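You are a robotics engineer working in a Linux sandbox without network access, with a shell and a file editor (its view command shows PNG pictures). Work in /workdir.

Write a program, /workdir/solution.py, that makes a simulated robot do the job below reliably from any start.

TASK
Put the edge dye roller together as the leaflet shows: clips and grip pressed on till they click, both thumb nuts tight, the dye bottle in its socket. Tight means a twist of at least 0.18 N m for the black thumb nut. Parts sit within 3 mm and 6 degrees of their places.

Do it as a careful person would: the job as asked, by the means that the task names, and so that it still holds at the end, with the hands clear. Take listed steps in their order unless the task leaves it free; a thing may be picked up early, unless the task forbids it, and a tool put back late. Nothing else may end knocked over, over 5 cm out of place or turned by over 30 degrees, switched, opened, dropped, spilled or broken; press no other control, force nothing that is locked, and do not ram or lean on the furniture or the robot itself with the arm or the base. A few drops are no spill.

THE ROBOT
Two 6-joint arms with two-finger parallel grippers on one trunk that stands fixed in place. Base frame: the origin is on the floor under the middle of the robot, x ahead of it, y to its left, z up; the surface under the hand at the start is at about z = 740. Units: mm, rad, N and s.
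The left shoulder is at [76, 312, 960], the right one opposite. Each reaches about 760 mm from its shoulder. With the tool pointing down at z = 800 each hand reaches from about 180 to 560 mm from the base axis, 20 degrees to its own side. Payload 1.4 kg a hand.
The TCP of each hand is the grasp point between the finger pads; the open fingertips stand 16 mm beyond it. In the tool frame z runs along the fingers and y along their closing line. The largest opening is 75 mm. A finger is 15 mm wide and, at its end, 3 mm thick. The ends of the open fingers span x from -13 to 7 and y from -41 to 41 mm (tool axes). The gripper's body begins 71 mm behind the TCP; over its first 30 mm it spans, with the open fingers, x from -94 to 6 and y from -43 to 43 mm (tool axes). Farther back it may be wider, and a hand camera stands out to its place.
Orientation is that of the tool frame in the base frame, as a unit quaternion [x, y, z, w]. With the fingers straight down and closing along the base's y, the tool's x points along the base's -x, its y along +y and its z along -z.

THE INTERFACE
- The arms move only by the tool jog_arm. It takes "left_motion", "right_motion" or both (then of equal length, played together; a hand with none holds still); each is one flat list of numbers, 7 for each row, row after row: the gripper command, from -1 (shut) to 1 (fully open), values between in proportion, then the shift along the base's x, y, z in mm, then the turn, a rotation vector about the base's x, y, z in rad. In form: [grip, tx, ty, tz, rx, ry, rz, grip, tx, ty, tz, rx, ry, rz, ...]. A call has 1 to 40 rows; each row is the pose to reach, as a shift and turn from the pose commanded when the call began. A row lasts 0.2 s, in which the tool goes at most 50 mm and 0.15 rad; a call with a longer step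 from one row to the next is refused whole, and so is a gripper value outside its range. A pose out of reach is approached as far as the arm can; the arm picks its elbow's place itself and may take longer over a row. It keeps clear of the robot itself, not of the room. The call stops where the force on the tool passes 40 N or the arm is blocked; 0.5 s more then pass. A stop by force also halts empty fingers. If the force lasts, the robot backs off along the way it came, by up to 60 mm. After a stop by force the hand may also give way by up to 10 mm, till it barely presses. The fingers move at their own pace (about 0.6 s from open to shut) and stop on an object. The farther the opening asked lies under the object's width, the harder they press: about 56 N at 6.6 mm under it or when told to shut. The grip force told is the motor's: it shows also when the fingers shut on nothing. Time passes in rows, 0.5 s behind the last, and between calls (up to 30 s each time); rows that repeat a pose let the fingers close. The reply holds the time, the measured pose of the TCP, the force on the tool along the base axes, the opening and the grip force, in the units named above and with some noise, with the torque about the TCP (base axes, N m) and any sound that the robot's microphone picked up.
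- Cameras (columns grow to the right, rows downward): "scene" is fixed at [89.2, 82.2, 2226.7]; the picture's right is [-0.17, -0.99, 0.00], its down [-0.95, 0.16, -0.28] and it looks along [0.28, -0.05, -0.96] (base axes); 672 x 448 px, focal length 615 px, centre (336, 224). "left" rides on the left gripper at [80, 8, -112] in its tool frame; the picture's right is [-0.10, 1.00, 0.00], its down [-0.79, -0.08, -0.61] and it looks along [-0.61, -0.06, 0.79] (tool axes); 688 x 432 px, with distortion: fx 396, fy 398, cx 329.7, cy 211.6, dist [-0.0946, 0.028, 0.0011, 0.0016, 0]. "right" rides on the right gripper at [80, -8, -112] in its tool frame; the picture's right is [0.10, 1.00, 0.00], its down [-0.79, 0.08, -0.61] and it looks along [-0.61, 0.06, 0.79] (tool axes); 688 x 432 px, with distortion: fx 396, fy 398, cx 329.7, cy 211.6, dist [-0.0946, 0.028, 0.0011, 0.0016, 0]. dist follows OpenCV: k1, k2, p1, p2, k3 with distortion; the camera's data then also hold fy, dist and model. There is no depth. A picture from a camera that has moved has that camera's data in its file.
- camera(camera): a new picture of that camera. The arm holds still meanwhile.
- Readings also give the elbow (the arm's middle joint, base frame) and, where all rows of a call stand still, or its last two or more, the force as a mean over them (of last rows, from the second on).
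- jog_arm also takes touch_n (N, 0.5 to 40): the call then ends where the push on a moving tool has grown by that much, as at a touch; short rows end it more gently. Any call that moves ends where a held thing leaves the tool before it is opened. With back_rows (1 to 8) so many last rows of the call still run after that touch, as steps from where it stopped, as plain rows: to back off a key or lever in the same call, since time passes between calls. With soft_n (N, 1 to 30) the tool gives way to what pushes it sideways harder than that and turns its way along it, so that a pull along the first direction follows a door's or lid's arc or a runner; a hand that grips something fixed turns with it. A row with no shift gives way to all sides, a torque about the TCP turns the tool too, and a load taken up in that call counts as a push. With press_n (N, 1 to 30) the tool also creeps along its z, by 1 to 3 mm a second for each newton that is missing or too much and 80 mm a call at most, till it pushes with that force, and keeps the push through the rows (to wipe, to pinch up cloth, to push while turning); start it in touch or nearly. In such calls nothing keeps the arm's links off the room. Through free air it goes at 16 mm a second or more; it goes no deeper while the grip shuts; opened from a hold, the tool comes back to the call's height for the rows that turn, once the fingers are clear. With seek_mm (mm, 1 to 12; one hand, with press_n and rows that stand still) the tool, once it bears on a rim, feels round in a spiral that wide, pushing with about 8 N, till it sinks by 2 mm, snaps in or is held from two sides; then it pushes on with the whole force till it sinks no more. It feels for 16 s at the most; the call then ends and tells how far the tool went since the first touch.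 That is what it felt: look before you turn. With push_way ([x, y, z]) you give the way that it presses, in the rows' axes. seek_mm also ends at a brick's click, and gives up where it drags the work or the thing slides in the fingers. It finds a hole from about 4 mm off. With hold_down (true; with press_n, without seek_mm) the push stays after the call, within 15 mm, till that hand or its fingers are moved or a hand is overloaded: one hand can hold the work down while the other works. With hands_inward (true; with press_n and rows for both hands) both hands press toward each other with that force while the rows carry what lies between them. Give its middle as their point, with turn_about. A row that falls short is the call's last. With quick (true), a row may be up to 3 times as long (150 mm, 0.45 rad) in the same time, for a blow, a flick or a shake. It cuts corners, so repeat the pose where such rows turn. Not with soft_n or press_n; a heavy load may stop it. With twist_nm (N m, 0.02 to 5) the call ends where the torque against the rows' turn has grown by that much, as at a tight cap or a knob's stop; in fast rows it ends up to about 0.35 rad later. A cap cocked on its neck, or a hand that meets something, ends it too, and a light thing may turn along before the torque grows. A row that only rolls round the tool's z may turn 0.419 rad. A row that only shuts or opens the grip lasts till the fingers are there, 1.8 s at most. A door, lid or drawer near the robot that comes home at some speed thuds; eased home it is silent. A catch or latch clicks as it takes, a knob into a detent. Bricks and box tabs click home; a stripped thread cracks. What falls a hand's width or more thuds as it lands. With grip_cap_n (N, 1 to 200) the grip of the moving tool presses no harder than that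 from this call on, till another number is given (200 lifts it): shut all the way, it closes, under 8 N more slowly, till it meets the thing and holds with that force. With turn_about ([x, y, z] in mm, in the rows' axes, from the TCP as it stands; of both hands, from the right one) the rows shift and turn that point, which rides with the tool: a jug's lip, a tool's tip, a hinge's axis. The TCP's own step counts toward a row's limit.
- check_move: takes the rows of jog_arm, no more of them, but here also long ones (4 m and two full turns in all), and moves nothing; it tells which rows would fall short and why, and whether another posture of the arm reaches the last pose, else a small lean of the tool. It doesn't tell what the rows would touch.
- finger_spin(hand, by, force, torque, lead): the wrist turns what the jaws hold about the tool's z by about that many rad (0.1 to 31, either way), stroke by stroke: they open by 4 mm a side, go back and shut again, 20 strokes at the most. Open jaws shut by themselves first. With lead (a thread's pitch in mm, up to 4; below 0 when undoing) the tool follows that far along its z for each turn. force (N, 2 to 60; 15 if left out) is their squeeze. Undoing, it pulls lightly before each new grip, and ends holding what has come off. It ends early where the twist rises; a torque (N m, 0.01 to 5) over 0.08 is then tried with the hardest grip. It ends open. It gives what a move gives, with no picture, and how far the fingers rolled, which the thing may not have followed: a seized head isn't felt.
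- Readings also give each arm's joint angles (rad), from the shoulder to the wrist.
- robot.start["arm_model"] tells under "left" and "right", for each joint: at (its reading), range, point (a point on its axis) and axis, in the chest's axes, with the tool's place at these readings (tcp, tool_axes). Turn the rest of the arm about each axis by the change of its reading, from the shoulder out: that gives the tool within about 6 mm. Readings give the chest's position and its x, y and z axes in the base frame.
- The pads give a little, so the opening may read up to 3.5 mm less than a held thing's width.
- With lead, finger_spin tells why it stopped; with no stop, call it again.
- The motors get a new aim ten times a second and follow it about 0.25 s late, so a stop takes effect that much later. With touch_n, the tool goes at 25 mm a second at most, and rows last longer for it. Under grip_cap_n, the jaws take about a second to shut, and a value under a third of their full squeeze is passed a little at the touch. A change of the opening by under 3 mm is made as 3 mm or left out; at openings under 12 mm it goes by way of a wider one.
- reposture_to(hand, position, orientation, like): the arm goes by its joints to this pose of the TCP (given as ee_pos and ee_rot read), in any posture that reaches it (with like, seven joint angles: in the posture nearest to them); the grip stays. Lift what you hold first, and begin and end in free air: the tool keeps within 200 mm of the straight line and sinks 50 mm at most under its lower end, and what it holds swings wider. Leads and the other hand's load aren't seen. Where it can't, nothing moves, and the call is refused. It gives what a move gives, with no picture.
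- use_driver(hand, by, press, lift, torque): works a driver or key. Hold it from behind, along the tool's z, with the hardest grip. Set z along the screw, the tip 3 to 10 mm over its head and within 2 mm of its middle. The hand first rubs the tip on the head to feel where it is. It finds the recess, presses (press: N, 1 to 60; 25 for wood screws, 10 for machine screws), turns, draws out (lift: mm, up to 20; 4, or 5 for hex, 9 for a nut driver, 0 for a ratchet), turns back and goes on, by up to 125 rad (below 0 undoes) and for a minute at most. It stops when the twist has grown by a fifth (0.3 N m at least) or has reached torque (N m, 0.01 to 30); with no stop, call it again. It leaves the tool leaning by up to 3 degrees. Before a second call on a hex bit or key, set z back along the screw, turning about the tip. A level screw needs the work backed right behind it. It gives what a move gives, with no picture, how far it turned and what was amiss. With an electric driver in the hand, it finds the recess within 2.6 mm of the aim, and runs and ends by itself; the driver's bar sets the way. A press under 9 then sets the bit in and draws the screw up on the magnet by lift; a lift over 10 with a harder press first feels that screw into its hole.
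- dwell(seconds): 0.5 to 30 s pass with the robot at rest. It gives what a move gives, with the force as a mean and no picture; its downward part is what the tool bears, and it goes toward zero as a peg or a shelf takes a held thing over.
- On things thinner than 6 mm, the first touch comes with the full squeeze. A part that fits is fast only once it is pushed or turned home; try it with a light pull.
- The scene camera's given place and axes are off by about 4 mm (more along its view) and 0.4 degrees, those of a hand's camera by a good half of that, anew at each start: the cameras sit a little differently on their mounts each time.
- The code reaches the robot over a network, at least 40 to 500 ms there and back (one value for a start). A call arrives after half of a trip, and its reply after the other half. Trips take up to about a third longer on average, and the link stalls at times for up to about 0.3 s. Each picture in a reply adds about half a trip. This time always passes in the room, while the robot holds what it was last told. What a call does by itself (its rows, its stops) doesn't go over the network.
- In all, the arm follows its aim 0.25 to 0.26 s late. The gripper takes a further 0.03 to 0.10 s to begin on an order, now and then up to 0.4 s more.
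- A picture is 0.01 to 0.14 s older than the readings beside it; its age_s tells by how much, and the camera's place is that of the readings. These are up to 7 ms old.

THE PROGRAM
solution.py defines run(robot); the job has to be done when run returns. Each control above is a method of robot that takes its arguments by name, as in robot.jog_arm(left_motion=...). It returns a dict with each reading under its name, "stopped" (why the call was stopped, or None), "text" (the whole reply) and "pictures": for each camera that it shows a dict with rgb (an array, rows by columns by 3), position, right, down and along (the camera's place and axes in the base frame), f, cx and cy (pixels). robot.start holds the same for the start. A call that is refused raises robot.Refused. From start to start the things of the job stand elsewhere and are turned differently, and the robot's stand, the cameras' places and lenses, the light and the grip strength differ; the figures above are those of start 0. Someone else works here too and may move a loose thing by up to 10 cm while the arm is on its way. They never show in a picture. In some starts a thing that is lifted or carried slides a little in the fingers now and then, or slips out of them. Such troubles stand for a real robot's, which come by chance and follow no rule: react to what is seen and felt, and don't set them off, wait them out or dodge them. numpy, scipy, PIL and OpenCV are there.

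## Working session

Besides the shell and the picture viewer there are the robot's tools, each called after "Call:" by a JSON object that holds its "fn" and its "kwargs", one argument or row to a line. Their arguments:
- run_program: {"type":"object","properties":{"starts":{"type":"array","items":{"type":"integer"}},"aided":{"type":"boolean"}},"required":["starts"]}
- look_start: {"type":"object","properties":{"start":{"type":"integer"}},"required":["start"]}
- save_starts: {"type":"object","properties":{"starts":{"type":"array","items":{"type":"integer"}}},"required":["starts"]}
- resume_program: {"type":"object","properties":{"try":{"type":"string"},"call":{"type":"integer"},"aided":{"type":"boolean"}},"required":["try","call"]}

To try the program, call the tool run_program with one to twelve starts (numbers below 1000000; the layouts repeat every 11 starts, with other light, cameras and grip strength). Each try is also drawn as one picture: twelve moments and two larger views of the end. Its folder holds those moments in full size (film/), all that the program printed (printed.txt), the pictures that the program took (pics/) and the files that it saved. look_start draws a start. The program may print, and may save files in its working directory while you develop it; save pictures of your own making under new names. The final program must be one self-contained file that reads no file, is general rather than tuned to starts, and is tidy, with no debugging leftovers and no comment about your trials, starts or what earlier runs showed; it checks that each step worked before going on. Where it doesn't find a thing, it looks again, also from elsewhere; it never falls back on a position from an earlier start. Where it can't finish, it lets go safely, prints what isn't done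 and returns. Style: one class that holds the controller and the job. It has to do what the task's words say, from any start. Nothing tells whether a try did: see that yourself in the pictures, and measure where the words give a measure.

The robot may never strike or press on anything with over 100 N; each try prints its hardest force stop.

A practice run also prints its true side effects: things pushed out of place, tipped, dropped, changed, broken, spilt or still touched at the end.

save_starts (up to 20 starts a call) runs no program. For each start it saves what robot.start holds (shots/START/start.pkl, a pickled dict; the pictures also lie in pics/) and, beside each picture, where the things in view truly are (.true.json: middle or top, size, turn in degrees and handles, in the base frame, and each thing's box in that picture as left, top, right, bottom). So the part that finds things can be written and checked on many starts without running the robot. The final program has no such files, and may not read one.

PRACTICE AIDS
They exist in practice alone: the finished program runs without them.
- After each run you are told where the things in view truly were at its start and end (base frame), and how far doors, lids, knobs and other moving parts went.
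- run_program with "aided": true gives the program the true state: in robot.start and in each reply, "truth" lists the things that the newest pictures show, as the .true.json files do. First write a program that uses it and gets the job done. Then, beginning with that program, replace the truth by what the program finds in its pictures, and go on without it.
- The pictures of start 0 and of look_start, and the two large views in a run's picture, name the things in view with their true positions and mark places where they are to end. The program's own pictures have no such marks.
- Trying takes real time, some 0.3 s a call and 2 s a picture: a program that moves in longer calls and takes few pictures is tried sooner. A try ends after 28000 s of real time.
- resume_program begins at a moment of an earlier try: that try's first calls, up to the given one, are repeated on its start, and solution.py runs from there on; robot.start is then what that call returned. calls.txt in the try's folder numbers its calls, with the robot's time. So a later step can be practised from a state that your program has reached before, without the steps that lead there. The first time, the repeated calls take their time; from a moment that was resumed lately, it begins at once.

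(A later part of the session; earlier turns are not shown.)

```bash
cd /workdir && cat src/d_see.py; sed -n 1,260p src/e_job.py
```

```text
# ---------------------------------------------------------------- finding and measuring shapes

WORK_AREA = np.array([(220.0, -700.0), (800.0, 700.0)])


def on_level(picture, camera, pixels, height):
    rays = sight(picture, camera, pixels)
    return camera[:3, 3] + rays * ((height - camera[2, 3]) / np.minimum(rays[:, 2], -0.02))[:, None]


def white_balance(picture, camera):
    """Gains that give the table top its usual colour."""
    spots = lattice((*WORK_AREA[0], TABLE), (*WORK_AREA[1], TABLE), 8)
    pixels, depth = project(picture, camera, spots)
    u, v = pixels[in_frame(picture, pixels, depth)].astype(int).T
    colours = picture['rgb'][v, u].astype(float)
    low, high = np.percentile(colours.min(axis=1), (72, 92))
    table = colours[(colours.min(axis=1) >= low) & (colours.min(axis=1) <= high)]
    return (TONES['table'] / table.mean(axis=0)).astype(np.float32)


def likeness(colours, tones):
    """How well colours pass for tones in some light, shade or gloss, from 0 to 1."""
    tones = np.asarray(tones, np.float32)
    size = norm(tones, axis=-1)
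    gloss = colours.min(axis=-1) - tones.min(axis=-1) * colours.max(axis=-1) / tones.max(axis=-1)
    colours = colours - np.clip(gloss, 0, 30)[..., None]
    along = (colours * tones).sum(-1) / size
    near = np.clip(along, 0.45 * size, 1.25 * size + 45)
    off = (colours * colours).sum(-1) - 2 * near * along + near * near
    return np.exp(-0.5 * off / (9 + 0.09 * near) ** 2)


def agreement(picture, line, where, strength, moved):
    """How well a picture bears out an outline, in edges and in colour, from 0 to 1."""
    fit = support(where, strength, moved, 1.0)[0]
    known = np.nan_to_num(norm(line.due, axis=1)) > 45
    inner = line.pixels + (moved[:, None] - 2.2) * line.normal
    colours = cv2.remap(picture['levels'], inner[None].astype(np.float32), None, cv2.INTER_LINEAR)[0]
    fit[known] *= 0.3 + 0.7 * likeness(colours[known], line.tones[known])
    weight = np.where(line.rim, 1.0, 0.35)
    return fit @ weight / (weight.sum() + 5)


def align(picture, camera, form, expected, spread, others, rng, seed=None):
    """Lays a shape on its edges, coarse to fine, given its expected pose and that pose's covariance.

    seed: a pose that is about right in the picture. Gives the pose, the information gained and the agreement;
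    None if the shape is out of sight."""
    root = np.linalg.cholesky(spread)
    pose, left_open = expected, spread
    if seed is not None:
        sight_line = carry(seed, form.middle) - camera[:3, 3]
        sideways = np.cross(np.eye(3), unit(sight_line)) @ lever(seed[:3, :3] @ form.middle)[:3]
        pose, left_open = seed, inv(inv(spread) + sideways.T @ sideways / (1 + form.radius / 40) ** 2)
    line = outline(picture, camera, form, pose, others + [(form, pose)])
    if len(line.points) < 12:
        return None
    J = np.c_[line.gain, np.cross(line.points - pose[:3, 3], line.gain)]
    span = np.clip(3 * np.percentile(np.sqrt((J @ left_open * J).sum(1)), 75), 4, 60)
    for _ in range(7):
        scale = min(1.0, 16 / span)
        shown = rescaled(picture, scale) if scale < 1 else picture
        line = outline(shown, camera, form, pose, others + [(form, pose)])
        if len(line.points) < 12:
            return None
        J = np.c_[line.gain, np.cross(line.points - pose[:3, 3], line.gain)]
        where, strength = edge_marks(shown, line, round(span * scale))
        change, information = best_shift(J, where, strength, root, gap(expected, pose), span * scale, rng)
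        pose, moved = nudged(pose, change), J @ change
        if span <= 5 and np.percentile(np.abs(moved), 90) < 1.2:
            break
        span = max(4, span / 3, min(span / 1.5, np.percentile(np.abs(moved), 90) / scale))
    return Record(pose=pose, information=information, agreement=agreement(shown, line, where, strength, moved))


def rescaled(picture, scale):
    levels = cv2.resize(picture['levels'], None, fx=scale, fy=scale,
                        interpolation=cv2.INTER_AREA if scale < 1 else cv2.INTER_CUBIC)
    return dict(picture, rgb=levels, levels=levels, f=picture['f'] * scale, fy=picture.get('fy', picture['f']) * scale,
                cx=(picture['cx'] + 0.5) * scale - 0.5, cy=(picture['cy'] + 0.5) * scale - 0.5)


def covered(picture, camera, items, grow):
    """A mask of the pixels that placed shapes cover."""
    mask = np.zeros(picture['rgb'].shape[:2], np.uint8)
    for form, pose in items:
        for solid in form.solids:
            pixels, depth = project(picture, camera, carry(pose, solid.corners))
            if (depth > 5).sum() >= 3:
                cv2.fillConvexPoly(mask, cv2.convexHull(pixels[depth > 5].round().astype(np.int32)), 1)
    return cv2.dilate(mask, np.ones((2 * grow + 1,) * 2, np.uint8)) > 0


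def edge_responses(picture, hidden, pad):
    """A function that gives, for a direction (0 to 11) and the tone on the inner side, where edges of that sort lie."""
    levels = cv2.GaussianBlur(picture['levels'], (0, 0), 0.7)
    gx, gy = (cv2.Sobel(levels, cv2.CV_32F, *order) / 8 for order in ((1, 0), (0, 1)))
    xx, xy, yy = (gx * gx).sum(2), (gx * gy).sum(2), (gy * gy).sum(2)
    floor = (1.5 + 0.02 * levels.mean(axis=2)) ** 2

    @cache
    def alike(tone):
        return likeness(levels, tone)

    def widened(edge):
        return cv2.GaussianBlur(cv2.dilate(edge, np.ones((3, 3), np.uint8)), (0, 0), 0.8)

    @cache
    def response(direction, tone, stands_out):
        c, s = np.cos(direction * np.pi / 6), np.sin(direction * np.pi / 6)
        edge = (np.float32(c * c - s * s) * (xx - yy) + np.float32(4 * c * s) * xy) / (xx + yy + floor)
        inner, outer = (np.roll(alike(tone), (round(k * s), round(k * c)), (0, 1)) if tone else 1 for k in (2, -2))
        if stands_out:
            edge = widened((0.25 + 0.75 * np.maximum(edge, 0)) * (0.05 + 0.95 * inner) * (1 - 0.85 * outer))
        else:
            edge = widened(np.maximum(edge, 0) * (0.05 + 0.95 * inner)) * (1 - widened(np.maximum(-edge, 0)))
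        return np.pad(np.where(hidden, np.float32(0.12), edge), pad, constant_values=0.12)

    return response


def scan(picture, camera, sort, turns, low, high, floor, hiding):
    """Slides a part's outlines over the stretch of table from low to high; gives (score, pose), best first.

    turns: the orientations to try; floor: the height it would rest on; hiding: placed shapes in front of it."""
    centre = np.r_[(low + high) / 2, floor]
    away = norm(centre - camera[:3, 3])
    scale = float(np.clip((14 + sort.radius / 5) * away / (sort.radius * picture['f']), 0.15, 2.2))
    small, pad = rescaled(picture, scale), 200
    response = edge_responses(small, covered(small, camera, hiding, 2), pad)
    size = np.array(small['rgb'].shape[1::-1])
    tiles = np.ceil((high - low) / (0.3 * away)).astype(int)
    half = np.r_[(high - low) / tiles / 2, 0]
    found = []
    for index in np.ndindex(*tiles):
        place = np.r_[low, floor] + half * (2 * np.r_[index, 0] + 1)
        aloft = place + Z * sort.middle[2]
        window, depth = project(small, camera, aloft + half * [(a, b, 0) for a in SIDES for b in SIDES])
        (u0, v0), (u1, v1) = (np.clip(w, 0, size).astype(int) for w in (window.min(axis=0), window.max(axis=0) + 1))
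        if depth.min() < 60 or u1 - u0 < 3 or v1 - v0 < 3:
            continue
        for R in turns:
            pose = resting(sort, R, place)
            middle = carry(pose, sort.middle)
            line = outline(small, camera, sort.laden, pose, [(sort.laden, pose)], border=-pad)
            offsets = np.clip(np.round(line.pixels - project(small, camera, middle)[0]), -pad, pad).astype(int) + pad
            directions = np.round(np.arctan2(*line.normal.T[::-1]) * 6 / np.pi).astype(int) % 12
            known = np.nan_to_num(norm(line.due, axis=1)) > 45
            total, weights = np.zeros((v1 - v0, u1 - u0), np.float32), 1e-6
            for k in np.linspace(0, len(offsets) - 1, min(len(offsets), 40 + int(sort.radius / 2))).astype(int):
                tone = () if np.isnan(line.tones[k, 0]) else tuple(line.tones[k])
                edges = response(directions[k] % (12 if tone else 6), tone, known[k])
                weight = 1.0 if line.rim[k] else 0.4
                total += np.float32(weight) * edges[v0 + offsets[k, 1]:, u0 + offsets[k, 0]:][:v1 - v0, :u1 - u0]
                weights += weight
            for _ in range(2):
                v, u = np.unravel_index(total.argmax(), total.shape)
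                spot = on_level(small, camera, (u0 + u, v0 + v), middle[2])[0]
                found.append((total[v, u] / weights, shifted(pose, spot - middle)))
                cv2.circle(total, (int(u), int(v)), 10, 0, -1)
    return sorted(found, key=lambda f: -f[0])


def distinct(found, sort, count, apart, turned=np.inf):
    """The first few of scored poses that differ in place, or in the way their axes lie, from those before."""
    kept = []
    for score, pose in found:
        if len(kept) < count and all(
                norm(carry(pose, sort.middle) - carry(other, sort.middle)) > apart
                or norm(rotvec(nearest_spin(sort, pose, other)[:3, :3] @ other[:3, :3].T)) > rad(turned)
                for _, other in kept):
            kept.append((score, pose))
    return kept


def fitted_mount(picture, mount, opening, rng):
    """A hand camera's true pose on its tool, from where the open fingers show."""
    items = [(FINGERS[side], frame((0, side * opening / 2, 0))) for side in SIDES]
    fitted = mount
    for span in (24, 8, 5):
        lines = [outline(picture, fitted, *item, items) for item in items]
        J = np.concatenate([-np.c_[e.gain, np.cross(e.points - fitted[:3, 3], e.gain)][e.rim] for e in lines])
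        where, strength = (np.concatenate([marks[e.rim] for marks, e in zip(both, lines)])
                           for both in zip(*[edge_marks(picture, e, span) for e in lines]))
        root = np.sqrt(doubt(3, 3, 0.3, 0.3))
        fitted = nudged(fitted, best_shift(J, where, strength, root, gap(mount, fitted), span, rng)[0])
    return fitted


# ---------------------------------------------------------------- the job

CRUISE = TABLE + 125
GONE, SEEN, SURE = 0.27, 0.4, 0.52
PICK_GAP, RELEASE_GAP = 6.0, 4.0
SKEWS = [frame(12 * Z, rot(rad(tilt))) @ frame(-12 * Z)
         for tilt in sorted(product(range(-21, 22, 7), (0, LEAN_STEP / 2), range(-21, 22, 7)), key=norm)]
PECKS = lattice((-5, -5, 0), (5, 5, 0), 0.5)[:, :2]
RAKE = 70.0
FIRM_TWIST = 0.33
PATIENCE = 16


class Job:
    """Keeps an estimate of the arms and of everything on the table, and puts the roller together."""

    def __init__(self, robot):
        self.robot = robot
        self.rng = np.random.default_rng(0)
        self.things = []
        self.spread = np.diag(np.r_[FLAW_DOUBT, FLAW_DOUBT, np.zeros(6 * 20)])
        self.arms = [self.new_arm('left', 1, slice(0, FLAWS)), self.new_arm('right', -1, slice(FLAWS, 2 * FLAWS))]
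        self.overview = None
        self.hints = {}
        self.heard = []
        self.halt = ''
        self.setbacks = 0

    def new_arm(self, name, side, slot):
        start = self.robot.start
        read = frame(start[name + '_ee_pos'], Rotation.from_quat(start[name + '_ee_rot']).as_matrix())
        picture = start['pictures'][name]
        given = inv(read) @ given_camera(picture)
        gains = white_balance(picture, given_camera(picture))
        opening = start[name + '_gripper_width']
        return Record(name=name, side=side, slot=slot, shoulder=np.add(start['chest position'], (60, 300 * side, 0)),
                      read=read, aim=read, opening=opening, asked=WIDEST, force=ORIGIN, torque=ORIGIN,
                      flaws=np.zeros(FLAWS), given=given, gains=[gains], load=None, width=0.0, parked=False,
                      mount=fitted_mount(dict(picture, levels=picture['rgb'] * gains), given, opening, self.rng))

    # ------------------------------------------------------------ what is where
    # One Kalman filter holds the errors of both arms' readings and of every thing's pose.
    # The pose of a held thing is kept in the tool frame.

    def tool(self, arm):
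        """Where the hand truly is."""
        return nudged(arm.read, flaw_basis(arm.shoulder, arm.read) @ arm.flaws)

    def pose_of(self, thing):
        return thing.pose if thing.arm is None else self.tool(thing.arm) @ thing.pose

    def known(self, sort):
        return [thing for thing in self.things if thing.sort is sort]

    def loose(self, sort):
        return [thing for thing in self.known(sort) if thing.seat is None]

    @property
    def base(self):
        return self.known(BASE)[0]

    def standing(self, *but):
        """The things that no hand holds, as placed shapes."""
        return [(t.sort.form, t.pose) for t in self.things if t.arm is None and not any(t is b for b in but)]

    def add(self, sort, pose, own_doubt, on=None):
        first = min(set(range(2 * FLAWS, len(self.spread), 6)) - {t.slot.start for t in self.things})
        thing = Record(sort=sort, pose=pose, slot=slice(first, first + 6), arm=None, seat=None, tight=False,
                       agreement=0.0)
        self.things.append(thing)
        self.tie(thing, self.riding(pose, on), own_doubt)
        return thing

    def forget(self, thing):
        self.things = [t for t in self.things if t is not thing]
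        self.tie(thing, self.riding(thing.pose, None), 0)

    def riding(self, pose, on):
        """How the error of a pose follows from the state, where it rides on a thing or an arm."""
        rows = np.zeros((6, len(self.spread)))
        if any(on is arm for arm in self.arms):
            rows[:, on.slot] = lever(pose[:3, 3] - self.tool(on)[:3, 3]) @ flaw_basis(on.shoulder, on.read)
        elif on is not None:
            rows[:, on.slot] = lever(pose[:3, 3] - on.pose[:3, 3])
        return rows

    def tie(self, thing, rows, own_doubt):
        shared = rows @ self.spread
        self.spread[thing.slot], self.spread[:, thing.slot] = shared, shared.T
        self.spread[thing.slot, thing.slot] = shared @ rows.T + own_doubt

    def loosen(self, thing, more_doubt):
        self.spread[thing.slot, thing.slot] += more_doubt

    def relative(self, arm, thing):
        """How the error of a thing's pose, as the arm's camera would see it, follows from the state."""
        if thing.arm is arm:
            rows = self.riding(None, None)
            rows[:, thing.slot] = in_axes(self.tool(arm))
            return rows
        return self.riding(thing.pose, thing) - self.riding(thing.pose, arm)

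    def fuse(self, view, thing, fit):
        rows = self.relative(view.arm, thing)
        prior = rows @ self.spread @ rows.T
        ray = unit(fit.pose[:3, 3] - self.camera_of(view.arm)[:3, 3])
        floor = doubt(0.15, 0.15, 12 / thing.sort.radius + 0.05, 12 / thing.sort.radius + 0.05)
        floor[:3, :3] += 0.5 ** 2 * np.outer(ray, ray)
        soften = inv(np.eye(6) + fit.information @ floor)
        pull = soften @ (inv(prior) + fit.information) @ gap(fit.pose, self.pose_of(thing))
        gain = self.spread @ rows.T @ inv(np.eye(6) + soften @ fit.information @ prior)
        change = gain @ pull
        self.spread -= gain @ soften @ fit.information @ rows @ self.spread
        self.spread = (self.spread + self.spread.T) / 2
        for arm in self.arms:
            arm.flaws = arm.flaws + change[arm.slot]
        for each in self.things:
            twist, axis = change[each.slot], each.pose[:3, :3] @ each.sort.axis * each.sort.round
            each.pose = nudged(each.pose, np.r_[twist[:3], twist[3:] - axis * (axis @ twist[3:])])

    def absorb(self, reply):
        for arm in self.arms:
            read = frame(reply[arm.name + '_ee_pos'], Rotation.from_quat(reply[arm.name + '_ee_rot']).as_matrix())
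            moved = distance(read, arm.read)
            keep = np.r_[np.ones(FLAWS - 6), [np.exp(-moved / 150 - min(moved / 15, 0.15))] * 6]
            arm.flaws = arm.flaws * keep
            self.spread[arm.slot] *= keep[:, None]
            self.spread[:, arm.slot] *= keep
            self.spread[arm.slot, arm.slot] += np.diag(FLAW_DOUBT * (1 - keep ** 2))
            arm.read, arm.opening = read, reply[arm.name + '_gripper_width']
            arm.force, arm.torque = (np.array(reply[arm.name + key]) for key in ('_wrist_force', '_ft_torque'))

    # ------------------------------------------------------------ moving
    # Goals are true poses; arm.aim is the read pose at which the present command would leave an unloaded arm.

    def room(self, arm, poses):
        """How much room the arm has left to its limits, with the hand truly at these poses."""
        shift = arm.flaws[10:13] - mid_flaws(*arm.shoulder)[1][:3] @ arm.flaws[:10]
        return inverse(arm.shoulder + shift, poses, arm.flaws[:6])[1]

    def command_for(self, arm, goal, push=ORIGIN, sway=0.0):
        """The command that brings the hand to a true pose and makes it push (N) and twist (N mm) there.

        sway: how far to lean on each joint besides, as a multiple of what its friction takes up."""
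        read = nudged(goal, -flaw_basis(arm.shoulder, goal) @ arm.flaws)
        wrench = np.r_[push, ORIGIN][:6]
        if arm.load:
            weight = Z * arm.load.sort.weight
            wrench += np.r_[weight, np.cross(goal[:3, :3] @ carry(arm.load.pose, arm.load.sort.middle), weight)]
        q = inverse(arm.shoulder, read)[0]
        give = jacobian(arm.shoulder, q).T @ wrench / 1000 / STIFFNESS + DRAG * sway
        return nudged(read, gap(forward(arm.shoulder, q + give), forward(arm.shoulder, q)))

    def send(self, arm, commands, **options):
        """Plays commands, one a row; tells whether the arm went all the way."""
        rows = []
        for command in commands:
            before = rows[-1] if rows else arm.aim
            count = int(distance(command, before) / 44) + 1
            rows += [nudged(before, gap(command, before) * (k + 1) / count) for k in range(count)]
        arm.parked = False
        for first in range(0, len(rows), 40):
            motion = [float(v) for row in rows[first:first + 40]
                      for v in (2 * arm.asked / WIDEST - 1, *gap(row, arm.aim))]
            reply = self.robot.jog_arm(**{arm.name + '_motion': motion}, **options)
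            self.absorb(reply)
            self.heard.append(str(reply.get('heard')))
            self.halt = str(reply['stopped'] or '')
            stopped = self.halt or 'out of reach' in reply['text']
            arm.aim = arm.read if stopped else rows[:first + 40][-1]
            self.check_grip(arm)
            if stopped:
                return False
        return True

    def check_grip(self, arm):
        """Notices by the fingers' opening that a held part has slipped out or round."""
        if arm.load and abs(arm.opening - arm.width) > np.clip(arm.width / 2, 0.5, 3):
            if arm.opening < 0.5:
                self.lose(arm.load, 'has slipped out')
            arm.width = arm.opening
            raise RuntimeError(f'the {arm.load.sort.name} has slipped in the fingers')

    def planned(self, arm):
        """The true pose that the present command aims for."""
        here = self.tool(arm)
        return nudged(here, gap(arm.aim, self.command_for(arm, here)))

    def rock_through(self, arm, *stations):
        """Goes by stations of (pose, push, rows), rocking the joints so that their friction doesn't bend the way."""
        path = [arm.aim]
        for pose, push, rows in stations:
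            start, end = path[-1], self.command_for(arm, pose, push)
            path += [nudged(start, gap(end, start) * (k + 1) / rows) for k in range(rows)]
        path = path[1:] + [end] * 3
        rock = gap(self.command_for(arm, pose, push, 1.3), end)
        return self.send(arm, [nudged(command, rock * (-1) ** (left + 1) * min(1, left / 3))
                               for command, left in zip(path, reversed(range(len(path))))])

    def creep(self, arm, goal, pace=3.0, push=ORIGIN):
        """Goes slowly and straight to a pose, at pace mm a row."""
        rows = int(distance(arm.aim, self.command_for(arm, goal, push)) / pace) + 1
        return self.rock_through(arm, (goal, push, int(np.clip(rows, 2, 36))))

    def rise(self, arm, height):
        self.creep(arm, within_reach(arm.shoulder, shifted(self.tool(arm), height * Z)), pace=5)

    def settle(self, arm, goal, within=1.0):
        """Goes straight to a pose in free air, and corrects till it is there."""
        for _ in range(2):
            command = self.command_for(arm, goal)
            lead = line_to(arm.aim, command, 12) if distance(arm.aim, command) > 6 else []
            shake = [self.command_for(arm, goal, sway=sway) for sway in (1.8, -1.5, 1.2, -0.9, 0.6, 0)]
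            if not self.send(arm, lead + shake):
                break
            off = gap(self.tool(arm), goal)
            arm.aim = nudged(arm.aim, off * (0.7 if norm(off[:3]) > 2.5 else 0.45))
            if norm(off * (1, 1, 0.5, 50, 50, 50)) < within:
                break

    def bulk(self, arm):
        """Points on the hand and what it holds, in the tool frame."""
        if arm.load:
            return np.r_[skin(arm.opening), carry(arm.load.pose, arm.load.sort.form.rows[::3, 0])]
        return np.r_[skin(arm.opening), skin(arm.asked)]

    def raised(self, arm, pose):
        """The pose, lifted clear of what stands below it and brought within reach."""
        points = carry(pose, self.bulk(arm))
        lack = (height_at(self.maps()[-1], points) - points[:, 2]).max()
        return within_reach(arm.shoulder, shifted(pose, Z * max(lack, 0)))

    def travel(self, arm, goal):
        """Goes up as far as needed, across and down to a pose, with the other arm out of the way."""
        for other in self.arms:
            if other is not arm and not other.parked and not self.is_home(arm, goal):
                self.park(other)
        for _ in range(3):
            start = self.planned(arm)
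            q0, q1 = inverse(arm.shoulder, np.array([start, goal]))[0]
            ends = [forward(arm.shoulder, q0 + (q1 - q0) * s) for s in np.linspace(0, 1, 9)]
            length = sum(map(distance, ends, ends[1:]))
            across = np.array([forward(arm.shoulder, q0 + (q1 - q0) * s) for s in np.r_[0, eased(length, 38)]])
            points = self.bulk(arm) @ across[:, :3, :3].transpose(0, 2, 1) + across[:, None, :3, 3]
            ground = height_at(self.maps()[-1], points) + (14 if length > 60 else 0)
            if norm((goal - start)[:2, 3]) > 130:
                ground = np.maximum(ground, CRUISE)
            lack = (ground - points[..., 2]).max(axis=1)
            level = (across[:, 2, 3] + lack)[lack > 0].max(initial=0)
            across[:, 2, 3] = np.maximum(across[:, 2, 3], level)
            path = list(across[1:])
            if level > start[2, 3] + 1:
                path = line_to(start, across[0], 30) + path
            if level > goal[2, 3] + 1:
                path += line_to(across[-1], goal, 24)
            commands = [within_reach(arm.shoulder, self.command_for(arm, pose)) for pose in path]
            if self.send(arm, commands) or distance(arm.read, commands[-1]) < 20:
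                return
```

```bash
cd /workdir && sed -n 260,700p src/e_job.py
```

```text
                return
            self.rise(arm, 40)
        raise RuntimeError(f'the {arm.name} arm is blocked')

    def home(self, arm):
        return frame(arm.shoulder + (120, 330 * arm.side, 70), aimed(70 * arm.side, 15, 0))

    def is_home(self, arm, pose):
        return distance(pose, self.home(arm)) < 1

    def park(self, arm):
        if not arm.parked:
            self.travel(arm, self.home(arm))
            arm.parked = True

    def maps(self, *but):
        return height_maps(self.standing(*but))

    def open_to(self, arm, opening, commands=(), **options):
        """Opens or shuts the fingers, and then plays commands."""
        arm.asked = float(np.clip(opening, 0, WIDEST))
        return self.send(arm, [arm.aim, *commands], **options)

    # ------------------------------------------------------------ seeing

    def camera_of(self, arm):
        return self.tool(arm) @ arm.mount

    def snap(self, arm):
        picture = self.robot.camera(camera=arm.name)['pictures'][arm.name]
        arm.read = given_camera(picture) @ inv(arm.given)
        if len(arm.gains) < 7 and picture['along'][2] < -0.6:
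            arm.gains.append(white_balance(picture, self.camera_of(arm)))
        return Record(arm=arm, picture=dict(picture, levels=picture['rgb'] * np.median(arm.gains, axis=0).astype('f')))

    def around(self, arm, but=None):
        """Everything but one thing that can show in the arm's camera, as placed shapes."""
        return hand_items(self.tool(arm), arm.opening) + [
            (t.sort.form, self.pose_of(t)) for t in self.things if t is not but]

    def fit_of(self, view, thing, more_doubt, seed=None, form=None):
        rows = self.relative(view.arm, thing)
        spread = rows @ self.spread @ rows.T + rows[:, thing.slot] @ more_doubt @ rows[:, thing.slot].T
        return align(view.picture, self.camera_of(view.arm), form or thing.sort.form, self.pose_of(thing), spread,
                     self.around(view.arm, thing), self.rng, seed)

    def measure(self, view, thing, seed=None, form=None):
        """Corrects the estimate by a thing's edges; gives how well they agree, 0 if it is out of sight."""
        fit = self.fit_of(view, thing, np.zeros((6, 6)), seed, form)
        thing.agreement = fit.agreement if fit else 0.0
        if thing.agreement > SEEN:
            self.fuse(view, thing, fit)
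        return thing.agreement

    def search_wider(self, view, thing, more_doubt):
        """Takes a fit that lies farther off than expected, if it is clearly the better one."""
        fit = self.fit_of(view, thing, more_doubt)
        if fit and fit.agreement > thing.agreement + 0.04:
            thing.agreement = fit.agreement
            if fit.agreement > SEEN:
                self.loosen(thing, more_doubt)
                self.fuse(view, thing, fit)

    def look(self, arm, *wanted, but=None):
        """Takes a picture, and measures the wanted things after the largest others in it."""
        view = self.snap(arm)
        camera, marks = self.camera_of(arm), []
        for thing in self.things:
            if thing.arm is None and not any(thing is w for w in (but, *wanted)):
                pixels, depth = project(view.picture, camera, carry(thing.pose, thing.sort.form.corners))
                size = in_frame(view.picture, pixels, depth).mean() * thing.sort.radius / max(depth.mean(), 100)
                if size > 0.08 and depth.mean() < 420:
                    marks.append((size, thing))
        for thing in [t for _, t in sorted(marks, key=lambda m: -m[0])[:3]] + list(wanted):
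            self.measure(view, thing)
        return view

    def go_and_look(self, spot, *wanted, away=230, side=0, but=None):
        """Looks at a spot from a free place, in a new direction each time that side is another number."""
        best, heights, screens = [], self.maps()[-1], self.standing(but, *wanted)
        patch = spot + lattice((-12, -12, 0), (12, 12, 0), 12)
        for arm in (arm for arm in self.arms if arm.load is None):
            azimuth, points = heading(spot - arm.shoulder), skin(WIDEST)
            for pitch in (-15, 0, 12, 24, 36):
                for roll in (-70, -35, 0, 35, 70):
                    R = aimed(azimuth, pitch, roll)
                    ray = R @ unit((-0.5, 0, 0.86))
                    for back in range(away, away + 160, 15):
                        pose = frame(spot - ray * back - R @ arm.mount[:3, 3], R)
                        placed = carry(pose, points)
                        if (placed[:, 2] > np.maximum(height_at(heights, placed) + 12, self.lowest_safe())).all():
                            hidden = (first_hits(screens, spot - ray * back, patch)[0] < 1 - 20 / back).mean()
                            cost = (back / 60 + abs(ray[2] + 0.8) * 12 + abs(roll - 45 * side) / 25 + 8 * hidden
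                                    + 1.5 * arm.parked + norm(spot - arm.shoulder) / 100)
                            if self.room(arm, pose) > 0.06:
                                best.append((cost, arm, pose))
                            break
        if not best:
            raise RuntimeError('a place cannot be looked at')
        _, arm, pose = min(best, key=lambda b: b[0])
        arm.asked = WIDEST
        self.travel(arm, pose)
        return self.look(arm, *wanted, but=but)

    def lowest_safe(self):
        """How low a hand may go over ground that has not been looked at."""
        return TABLE + 55 if self.known(BOTTLE) and all(map(self.known, FIXTURES)) else CRUISE

    def floor_at(self, point):
        for thing in self.things:
            if thing.sort in FIXTURES:
                slab = thing.sort.form.solids[0].corners.max(axis=0)
                if (np.abs(carry(inv(thing.pose), point)[:2]) < slab[:2]).all():
                    return TABLE + slab[2]
        return TABLE

    def recognise(self, view, sort, spot, reach, hints=()):
        """The best fit of a part that is not known yet within reach of a spot, lying flat or else askew."""
        arm, fixture = view.arm, sort in FIXTURES
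        camera, others = self.camera_of(arm), self.around(arm)
        hiding = hand_items(self.tool(arm), arm.opening) + self.standing(*[t for t in self.things if t.sort in FIXTURES])
        found = scan(view.picture, camera, sort, stances(sort, 6 if fixture else 15), spot[:2] - reach,
                     spot[:2] + reach, TABLE, hiding)

        def tried(pose, own_doubt):
            rows = self.riding(pose, arm)
            fit = align(view.picture, camera, sort.laden, pose, own_doubt + rows @ self.spread @ rows.T, others,
                        self.rng, pose)
            if not fit or any(norm(carry(fit.pose, sort.middle) - carry(t.pose, sort.middle)) < 0.7 * sort.radius
                              for t in self.known(sort)):
                return []
            return [Record(fit=fit, guess=pose, own_doubt=own_doubt, score=fit.agreement)]

        flat = []
        for _, pose in distinct(found, sort, 3 if fixture else 7, sort.radius / 2, 25):
            ray = carry(pose, sort.middle) - camera[:3, 3]
            floor = self.floor_at(carry(pose, sort.middle) + ray * 9 / ray[2])
            flat += tried(shifted(pose, ray * (floor - TABLE) / ray[2]), doubt(6, 0.4, 0.3, 7))
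        flat.sort(key=lambda f: -f.score)
        heights = self.maps()[-1]
        askew = [f for each in flat[:0 if fixture else 3]
                 if height_at(heights, carry(each.fit.pose, sort.form.corners)).max() > TABLE + MARGINS[-1] + 2
                 for f in tried(each.fit.pose, doubt(5, 5, 9, 5)) if lowest(sort.form, f.fit.pose) > TABLE - 6]
        hinted = [f for pose in hints for f in tried(pose, doubt(3, 0.9, 1.5, 3))]
        return max(hinted + flat + askew, key=lambda f: f.score - 0.06 * (f.own_doubt[2, 2] > 1), default=None)

    def adopt(self, view, sort, found):
        thing = self.add(sort, found.guess, found.own_doubt + doubt(30, 0, 0, 10))
        self.measure(view, thing, found.fit.pose, sort.laden)
        return thing

    def leads(self, sort):
        """Places where the scene camera shows something like that part, which no known thing accounts for."""
        if self.overview is None:
            for arm in self.arms:
                self.park(arm)
            picture = self.robot.camera(camera='scene')['pictures']['scene']
            self.overview = dict(picture, levels=picture['rgb'] * white_balance(picture, given_camera(picture)))
        hiding = self.standing(*[t for t in self.things if t.sort in FIXTURES and sort not in FIXTURES])
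        turns = stances(sort, 6 if sort in FIXTURES else 15 if sort.radius > 30 else 45)
        found = scan(self.overview, given_camera(self.overview), sort, turns, *WORK_AREA, TABLE, hiding)
        spots = [carry(pose, sort.middle) for _, pose in distinct(found, sort, 12, max(30, sort.radius * 0.7))]
        return [spot for spot in spots if self.in_range(spot)][:6]

    def in_range(self, spot):
        return WORK_AREA[0, 0] - 20 < spot[0] and min(norm(spot - arm.shoulder) for arm in self.arms) < 755

    def places_to_look(self, sort, hints):
        for pose in hints:
            yield carry(pose, sort.middle), 50, 0
        for pose in hints[-1:]:
            yield carry(pose, sort.middle), 130, 1
            self.overview = None
        for spot in self.leads(sort):
            yield spot, 45, (self.setbacks + 1) % 3 - 1
        for spot in lattice((310, -600, TABLE), (710, 600, TABLE), 200):
            yield spot, 130, -1

    def find(self, sort):
        """Looks for one more thing of a sort: where it was last, where the scene camera shows its like, everywhere."""
        hints = self.hints.get(sort.name, ())
        least = SEEN + 0.1 * (sort in (CHEEK, PLATE))
        for spot, reach, side in self.places_to_look(sort, hints):
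            if not self.in_range(spot):
                continue
            view = self.go_and_look(spot, away=int(200 + sort.radius / 2 + reach / 2), side=side)
            found = self.recognise(view, sort, spot, reach, hints)
            if not found or found.score < least or not self.in_range(found.fit.pose[:3, 3]):
                continue
            thing = self.adopt(view, sort, found)
            for rider, place in sort.riders:
                self.add(rider, thing.pose @ frame(place), doubt(1.0, 0.4, 0.6, 0.8), thing)
            if sort in FIXTURES and found.score > SURE:
                return
            spot = carry(thing.pose, sort.middle)
            view = self.go_and_look(spot, thing, away=int(190 + sort.radius / 2), side=side - 1 if side > -1 else 1)
            if sort in FIXTURES or thing.agreement > max(least + 0.03, found.score - 0.15, 0.95 - found.score):
                return
            self.forget(thing)
            found = self.recognise(view, sort, spot, 35)
            if found and found.score > (SEEN if norm(misplacement(sort, found.fit.pose, thing.pose)[:3]) < 5
                                        else SURE + 2 * (least - SEEN)):
                self.adopt(view, sort, found)
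                return
        self.overview = None
        raise RuntimeError(f'no {sort.name} can be found')

    # ------------------------------------------------------------ planning

    def grasp_costs(self, sort, grasps, poses, maps, finger_gap, steepest, run_up=ORIGIN):
        """What it costs to hold a part, by pose, arm, grasp and spin of the part."""
        turned = np.array(poses)[:, None] @ sort.spins
        local = np.array([g.pose for g in grasps])
        own, widths, spots = (np.array(v) for v in zip(*[(g.cost, g.pinch.width, g.spot) for g in grasps]))
        up = turned[..., 2, :3]
        n, s, g = np.nonzero((np.abs(up @ local[:, :3, 1].T) < np.sin(rad(steepest)))
                             & (up @ local[:, :3, 2].T < -0.2) & np.isfinite(own))
        tools = turned[n, s] @ local[g]
        before = tools.copy()
        before[:, :3, 3] += run_up
        above = before.copy()
        above[:, 2, 3] += 25
        room = np.array([np.min([self.room(arm, p) for p in (tools, before, above)], axis=0) for arm in self.arms])
        free = np.zeros(len(tools))
        for width in set(widths):
            k = np.flatnonzero((widths[g] == width) & (room.max(axis=0) > 0.03))
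            points = np.r_[skin(min(width + 2 * finger_gap, WIDEST)), skin(width)[:2 * len(FINGER_SKIN):2]]
            free[k] = clearance(maps, tools[k], points)
            if abs(run_up[1]) > 1:
                free[k] = np.minimum(free[k], clearance(maps, before[k], points))
        overhang = np.einsum('kij,kj->ki', turned[n, s, :3, :3], sort.middle - spots[g])
        twist = sort.weight * (np.cross(overhang, Z) * tools[:, :3, 1]).sum(axis=1)
        cost = (own[g] + np.interp(free, (0, *MARGINS), (np.inf, 5, 1.6, 0.4, 0)) + (twist / 25) ** 2
                + 2 * (1 + tools[:, 2, 2]) + 4 * tools[:, 2, 1] ** 2
                + np.where(room > 0.03, 40 * np.maximum(0.25 - room, 0) ** 2 + 0.03 / np.maximum(room, 0.03), np.inf))
        table = np.full((len(turned), 2, len(grasps), len(sort.spins)), np.inf, np.float32)
        table[n, :, g, s] = np.nan_to_num(cost.T, nan=np.inf, posinf=np.inf)
        return table

    def best_spins(self, *how):
        table = self.grasp_costs(*how)
        return table.min(axis=3), table.argmin(axis=3)

    def free_spots(self, thing, maps):
        """A few places on the bare table, with room around them, to set a part down."""
        room = cv2.distanceTransform((maps[0] < TABLE + 2).astype(np.uint8), cv2.DIST_L2, 3)
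        spots = lattice((290, -520, TABLE), (560, 520, TABLE), 15)
        wide = height_at(room, spots) - thing.sort.radius
        in_the_way = np.exp(-((spots[:, 1] - self.base.pose[1, 3]) / 130) ** 2) * (thing.sort is BOTTLE)
        worth = np.minimum(wide, 65) - np.abs(spots[:, 1]) / 25 - np.abs(spots[:, 0] - 380) / 8 - 40 * in_the_way
        chosen = []
        for k in np.argsort(-worth):
            if wide[k] > 25 and len(chosen) < 4 and all(norm(spots[k] - other) > 130 for other in chosen):
                chosen.append(spots[k])
        return chosen

    def first_grasps(self, thing, grasps, maps):
        """What it costs to take a part up, by arm and grasp; with the part's spin and the hand's skew for each.

        A small part that can hardly be reached is pinched askew, to bring it nearer."""
        sort = thing.sort
        if thing.arm:
            cost = np.full((2, len(grasps)), np.inf)
            cost[int(thing.arm is self.arms[1]), -1] = 0
            return cost, np.zeros(cost.shape, int), np.zeros(cost.shape, int)
        tables = [self.best_spins(sort, grasps, [thing.pose], maps, PICK_GAP, 22)]
        for skew in SKEWS[1:] if sort.radius < 60 else ():
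            extra = 3 + np.square(np.degrees(norm(rotvec(skew))) / 9)
            if min(costs.min() for costs, _ in tables) < extra + 5:
                break
            askew = [Record(pose=g.pose @ skew, pinch=g.pinch, spot=g.spot,
                            cost=g.cost + extra if g.pinch.cost < 1 else np.inf) for g in grasps]
            tables.append(self.best_spins(sort, askew, [thing.pose], maps, PICK_GAP + 1, 32))
        costs, spins = (np.concatenate(both) for both in zip(*tables))
        costs = costs + self.rng.uniform(0, 1.5 * self.setbacks, costs.shape)
        best = costs.argmin(axis=0)
        return costs.min(axis=0), np.take_along_axis(spins, best[None], 0)[0], best

    def plan(self, thing, seat, aside=False, without=None):
        """The first move on the cheapest way of a part to its seat, by way of the table where it must be.

        aside: the first move has to end on the table; without: a thing to think away."""
        sort, maps = thing.sort, self.maps(thing, without)
        grasps = grasps_of(sort)
        if thing.arm:
            grasps = grasps + [Record(pose=inv(thing.pose), pinch=Record(width=thing.arm.width), spot=sort.middle, cost=0)]
        start, spin, skew = self.first_grasps(thing, grasps, maps)
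        goals = [shifted(self.seat_pose(sort, seat), sort.drop * Z)]
        (fit,), (end_spin,) = self.best_spins(sort, grasps, goals, maps, RELEASE_GAP, 46, -sort.way * (sort.entry + 6))
        total = np.where((skew > 0) | aside, np.inf, start + fit)
        a, g = np.unravel_index(total.argmin(), total.shape)
        goal, cost = goals[0] @ sort.spins[end_spin[a, g]], total[a, g]
        spots = self.free_spots(thing, maps) if cost > 14 else ()
        if len(spots):
            goals = [resting(sort, R, spot) for spot in spots for R in stances(sort, 30, fallen=False)]
            take, spins = self.best_spins(sort, grasps, goals, maps, PICK_GAP, 8)
            leans = round(360 / LEAN_STEP)
            tips = (0, -1, 1, -2, 2) if sort in LOOSE or sort is GRIP else (0,)
            index = np.arange(len(grasps))
            like = np.array([np.where(index < len(sort.grasps), index // leans * leans + (index + k) % leans, index)
                             for k in tips])
            put = take[:, :, like] + 0.7 * np.square(tips)[:, None]
            to_go = fit
            for _ in range(3):
                onward = put.min(axis=2) + 10 + np.minimum((take + to_go).min(axis=(1, 2)), 1000)[:, None, None]
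                to_go = np.minimum(fit, onward.min(axis=0))
            if (start + onward).min() < min(cost, np.inf if aside else 1000):
                n, a, g = np.unravel_index((start + onward).argmin(), onward.shape)
                other = like[put[n, a, :, g].argmin(), g]
                goal = goals[n] @ sort.spins[spins[n, a, other]] @ grasps[other].pose @ inv(grasps[g].pose)
                goal, cost, seat = shifted(goal, Z * (TABLE - lowest(sort.form, goal))), (start + onward).min(), None
        if not np.isfinite(cost):
            return None
        return Record(thing=thing, arm=self.arms[a], grasp=grasps[g], spin=sort.spins[spin[a, g]],
                      skew=SKEWS[skew[a, g]], goal=goal, end_spin=sort.spins[end_spin[a, g]], seat=seat, cost=cost)

    def hosts(self, sort, seat):
        """The fitted parts that are to take a part."""
        return [t for t in self.known(sort.host) if t.seat is not None and (len(sort.seats) == 1 or t.seat == seat)]

    def seat_pose(self, sort, seat):
        """Where a part is to go, given how far ahead or back the parts that take it have come to sit."""
        offsets = [misplacement(host.sort, host.pose, self.base.pose @ host.sort.seats[host.seat])[:3]
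                   @ self.base.pose[:3, 0] for host in self.hosts(sort, seat)]
        return self.base.pose @ shifted(sort.seats[seat], X * np.mean(offsets or 0))

    def off_seat(self, thing, seat):
        """The twist from a part's seat to where it is."""
        return misplacement(thing.sort, self.pose_of(thing), self.seat_pose(thing.sort, seat))

    def before_seat(self, thing, seat):
        """How far a part is before a seat, and its shift to the side of the way in, in the base's axes."""
        off = self.off_seat(thing, seat)[:3] @ self.base.pose[:3, :3]
        height = -off @ thing.sort.way
        return height, off + height * thing.sort.way

    def is_at(self, thing, seat, within):
        height, aside = self.before_seat(thing, seat)
        return norm(aside) < 6 and -5 < height < within

    def way_in(self, sort):
        return self.base.pose[:3, :3] @ sort.way

    # ------------------------------------------------------------ taking and letting go

    def stand_off(self, arm, pose, back=45):
        """Goes to where the camera overlooks what a hand at that pose would reach."""
        self.travel(arm, self.raised(arm, shifted(pose, 10 * Z - back * pose[:3, 2])))

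    def over(self, thing, tool):
        """The tool pose, moved up along its pads till the fingertips clear a part."""
        top = carry(thing.pose, thing.sort.form.corners)[:, 2].max()
        height = np.clip(top - carry(tool, FINGER_SKIN)[:, 2].min() + 5, 8, 45)
        return shifted(tool, height * unit(Z - tool[2, 1] * tool[:3, 1]))

    def lose(self, thing, why):
        """Gives a part up as missing, and keeps the poses where it most likely is."""
        sort, hints = thing.sort, [self.pose_of(thing)]
        if thing.arm:
            thing.arm.load = None
            places = [thing.origin] + [self.seat_pose(sort, seat) for seat in range(len(sort.seats))]
            hints = ([pose for pose in places if norm((pose - hints[0])[:2, 3]) < 30]
                     + [resting(sort, hints[0][:3, :3], np.r_[carry(hints[0], sort.middle)[:2], TABLE])])
        self.hints[sort.name] = hints
        self.forget(thing)
        raise RuntimeError(f'the {sort.name} {why}')

    def expect(self, arm, thing, least):
        """Measures a standing part, searching wider if need be; gives it up if it isn't there."""
        view = self.look(arm, thing)
        if thing.agreement < SURE:
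            self.search_wider(view, thing, doubt(4, 1.5, 1.5, 4))
        if thing.agreement < least:
            self.lose(thing, 'is not where it was')

    def opening_round(self, thing, tool, width, least):
        """How far to open the fingers round a width of a part: well clear of it, where there is room."""
        maps = self.maps(thing)
        openings = [min(width + 2 * each, WIDEST) for each in (12, 9, least)]
        return next((each for each in openings if clearance(maps, tool[None], skin(each))[0] > 2), openings[-1])

    def close_in(self, arm, thing, grasp, width):
        """Brings the open fingers to a pose, given in a standing part's frame, round a width of it."""
        arm.asked = WIDEST
        self.stand_off(arm, self.over(thing, thing.pose @ grasp))
        self.loosen(thing, doubt(1.5, 0.3, 0.5, 1.5) * (thing.seat is None))
        self.expect(arm, thing, SEEN)
        arm.asked = self.opening_round(thing, thing.pose @ grasp, width, PICK_GAP)
        self.travel(arm, self.over(thing, thing.pose @ grasp))
        self.settle(arm, self.over(thing, thing.pose @ grasp), within=1.5)
        self.expect(arm, thing, GONE)
        self.creep(arm, thing.pose @ grasp)
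        for _ in range(3):
            self.look(arm, thing)
            if norm(gap(self.tool(arm), thing.pose @ grasp) * (1, 1, 1, 40, 40, 40)) < 1.7:
                break
            self.settle(arm, thing.pose @ grasp)

    def slide_doubt(self, thing, slide, twist):
        """The covariance of a held part's pose after it may have slid between the pads."""
        carried = lever(thing.pose[:3, 3] - (0, 0, 9))
        sizes = np.r_[slide, 0.2 + slide / 20, slide, rad((0.3 + twist / 12, twist, 0.3 + twist / 12))]
        return carried @ np.diag(sizes ** 2) @ carried.T

    def take_hold(self, arm, thing, pinch):
        """Shuts the fingers, which squares the part to the pads as far as the opening shows it."""
        pose, thing.origin = inv(self.tool(arm)) @ thing.pose, thing.pose
        point, axis = carry(pose, pinch.point), pose[:3, :3] @ pinch.axis
        squaring = rotvec(swing(axis, Y * np.sign(axis[1])))
        self.open_to(arm, 0)
        if not max(pinch.width - 4.5, 0.5) < arm.opening < pinch.width + 2 + 16 * norm(squaring):
            self.lose(thing, 'was missed')
        unsure = squaring * (0.5 if arm.opening > pinch.width + 0.3 else 0.1)
        R = rot(squaring - unsure) @ pose[:3, :3]
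        thing.pose, thing.arm, thing.best = frame(point * (1, 0, 1) - R @ pinch.point, R), arm, 0.0
        arm.load, arm.width = thing, arm.opening
        unsure = lever(-R @ pinch.point) @ np.r_[ORIGIN, unsure]
        self.tie(thing, self.riding(None, None), self.slide_doubt(thing, 1 + norm(unsure[3:]) * 8, 2.0)
                 + doubt(0.3, 0.3, 0.5, 0.5) + np.outer(unsure, unsure))

    def check_hold(self, thing, *wanted, slide=1.0):
        """Measures a held part, and what lies beyond it; searches wider if it shows worse than it did."""
        self.loosen(thing, self.slide_doubt(thing, slide, 1.5 * slide))
        view = self.look(thing.arm, thing, *wanted)
        if thing.agreement < max(SEEN, thing.best - 0.1):
            self.search_wider(view, thing, self.slide_doubt(thing, 5, 12))
        thing.best = max(thing.best - 0.04, thing.agreement)

    def draw_out(self, thing):
        """Takes a held part straight out of the seat that it is at, or else straight up."""
        sort = thing.sort
        at_seat = any(self.is_at(thing, seat, sort.entry + 4) for seat in range(len(sort.seats)))
        self.creep(thing.arm, shifted(self.tool(thing.arm), 22 * (-self.way_in(sort) if at_seat else Z)))

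    def pick(self, move):
        thing = move.thing
        thing.pose = thing.pose @ move.spin
        self.close_in(move.arm, thing, move.grasp.pose @ move.skew, move.grasp.pinch.width + 6 * norm(rotvec(move.skew)))
        self.take_hold(move.arm, thing, move.grasp.pinch)
        self.draw_out(thing)
        self.check_hold(thing)
```

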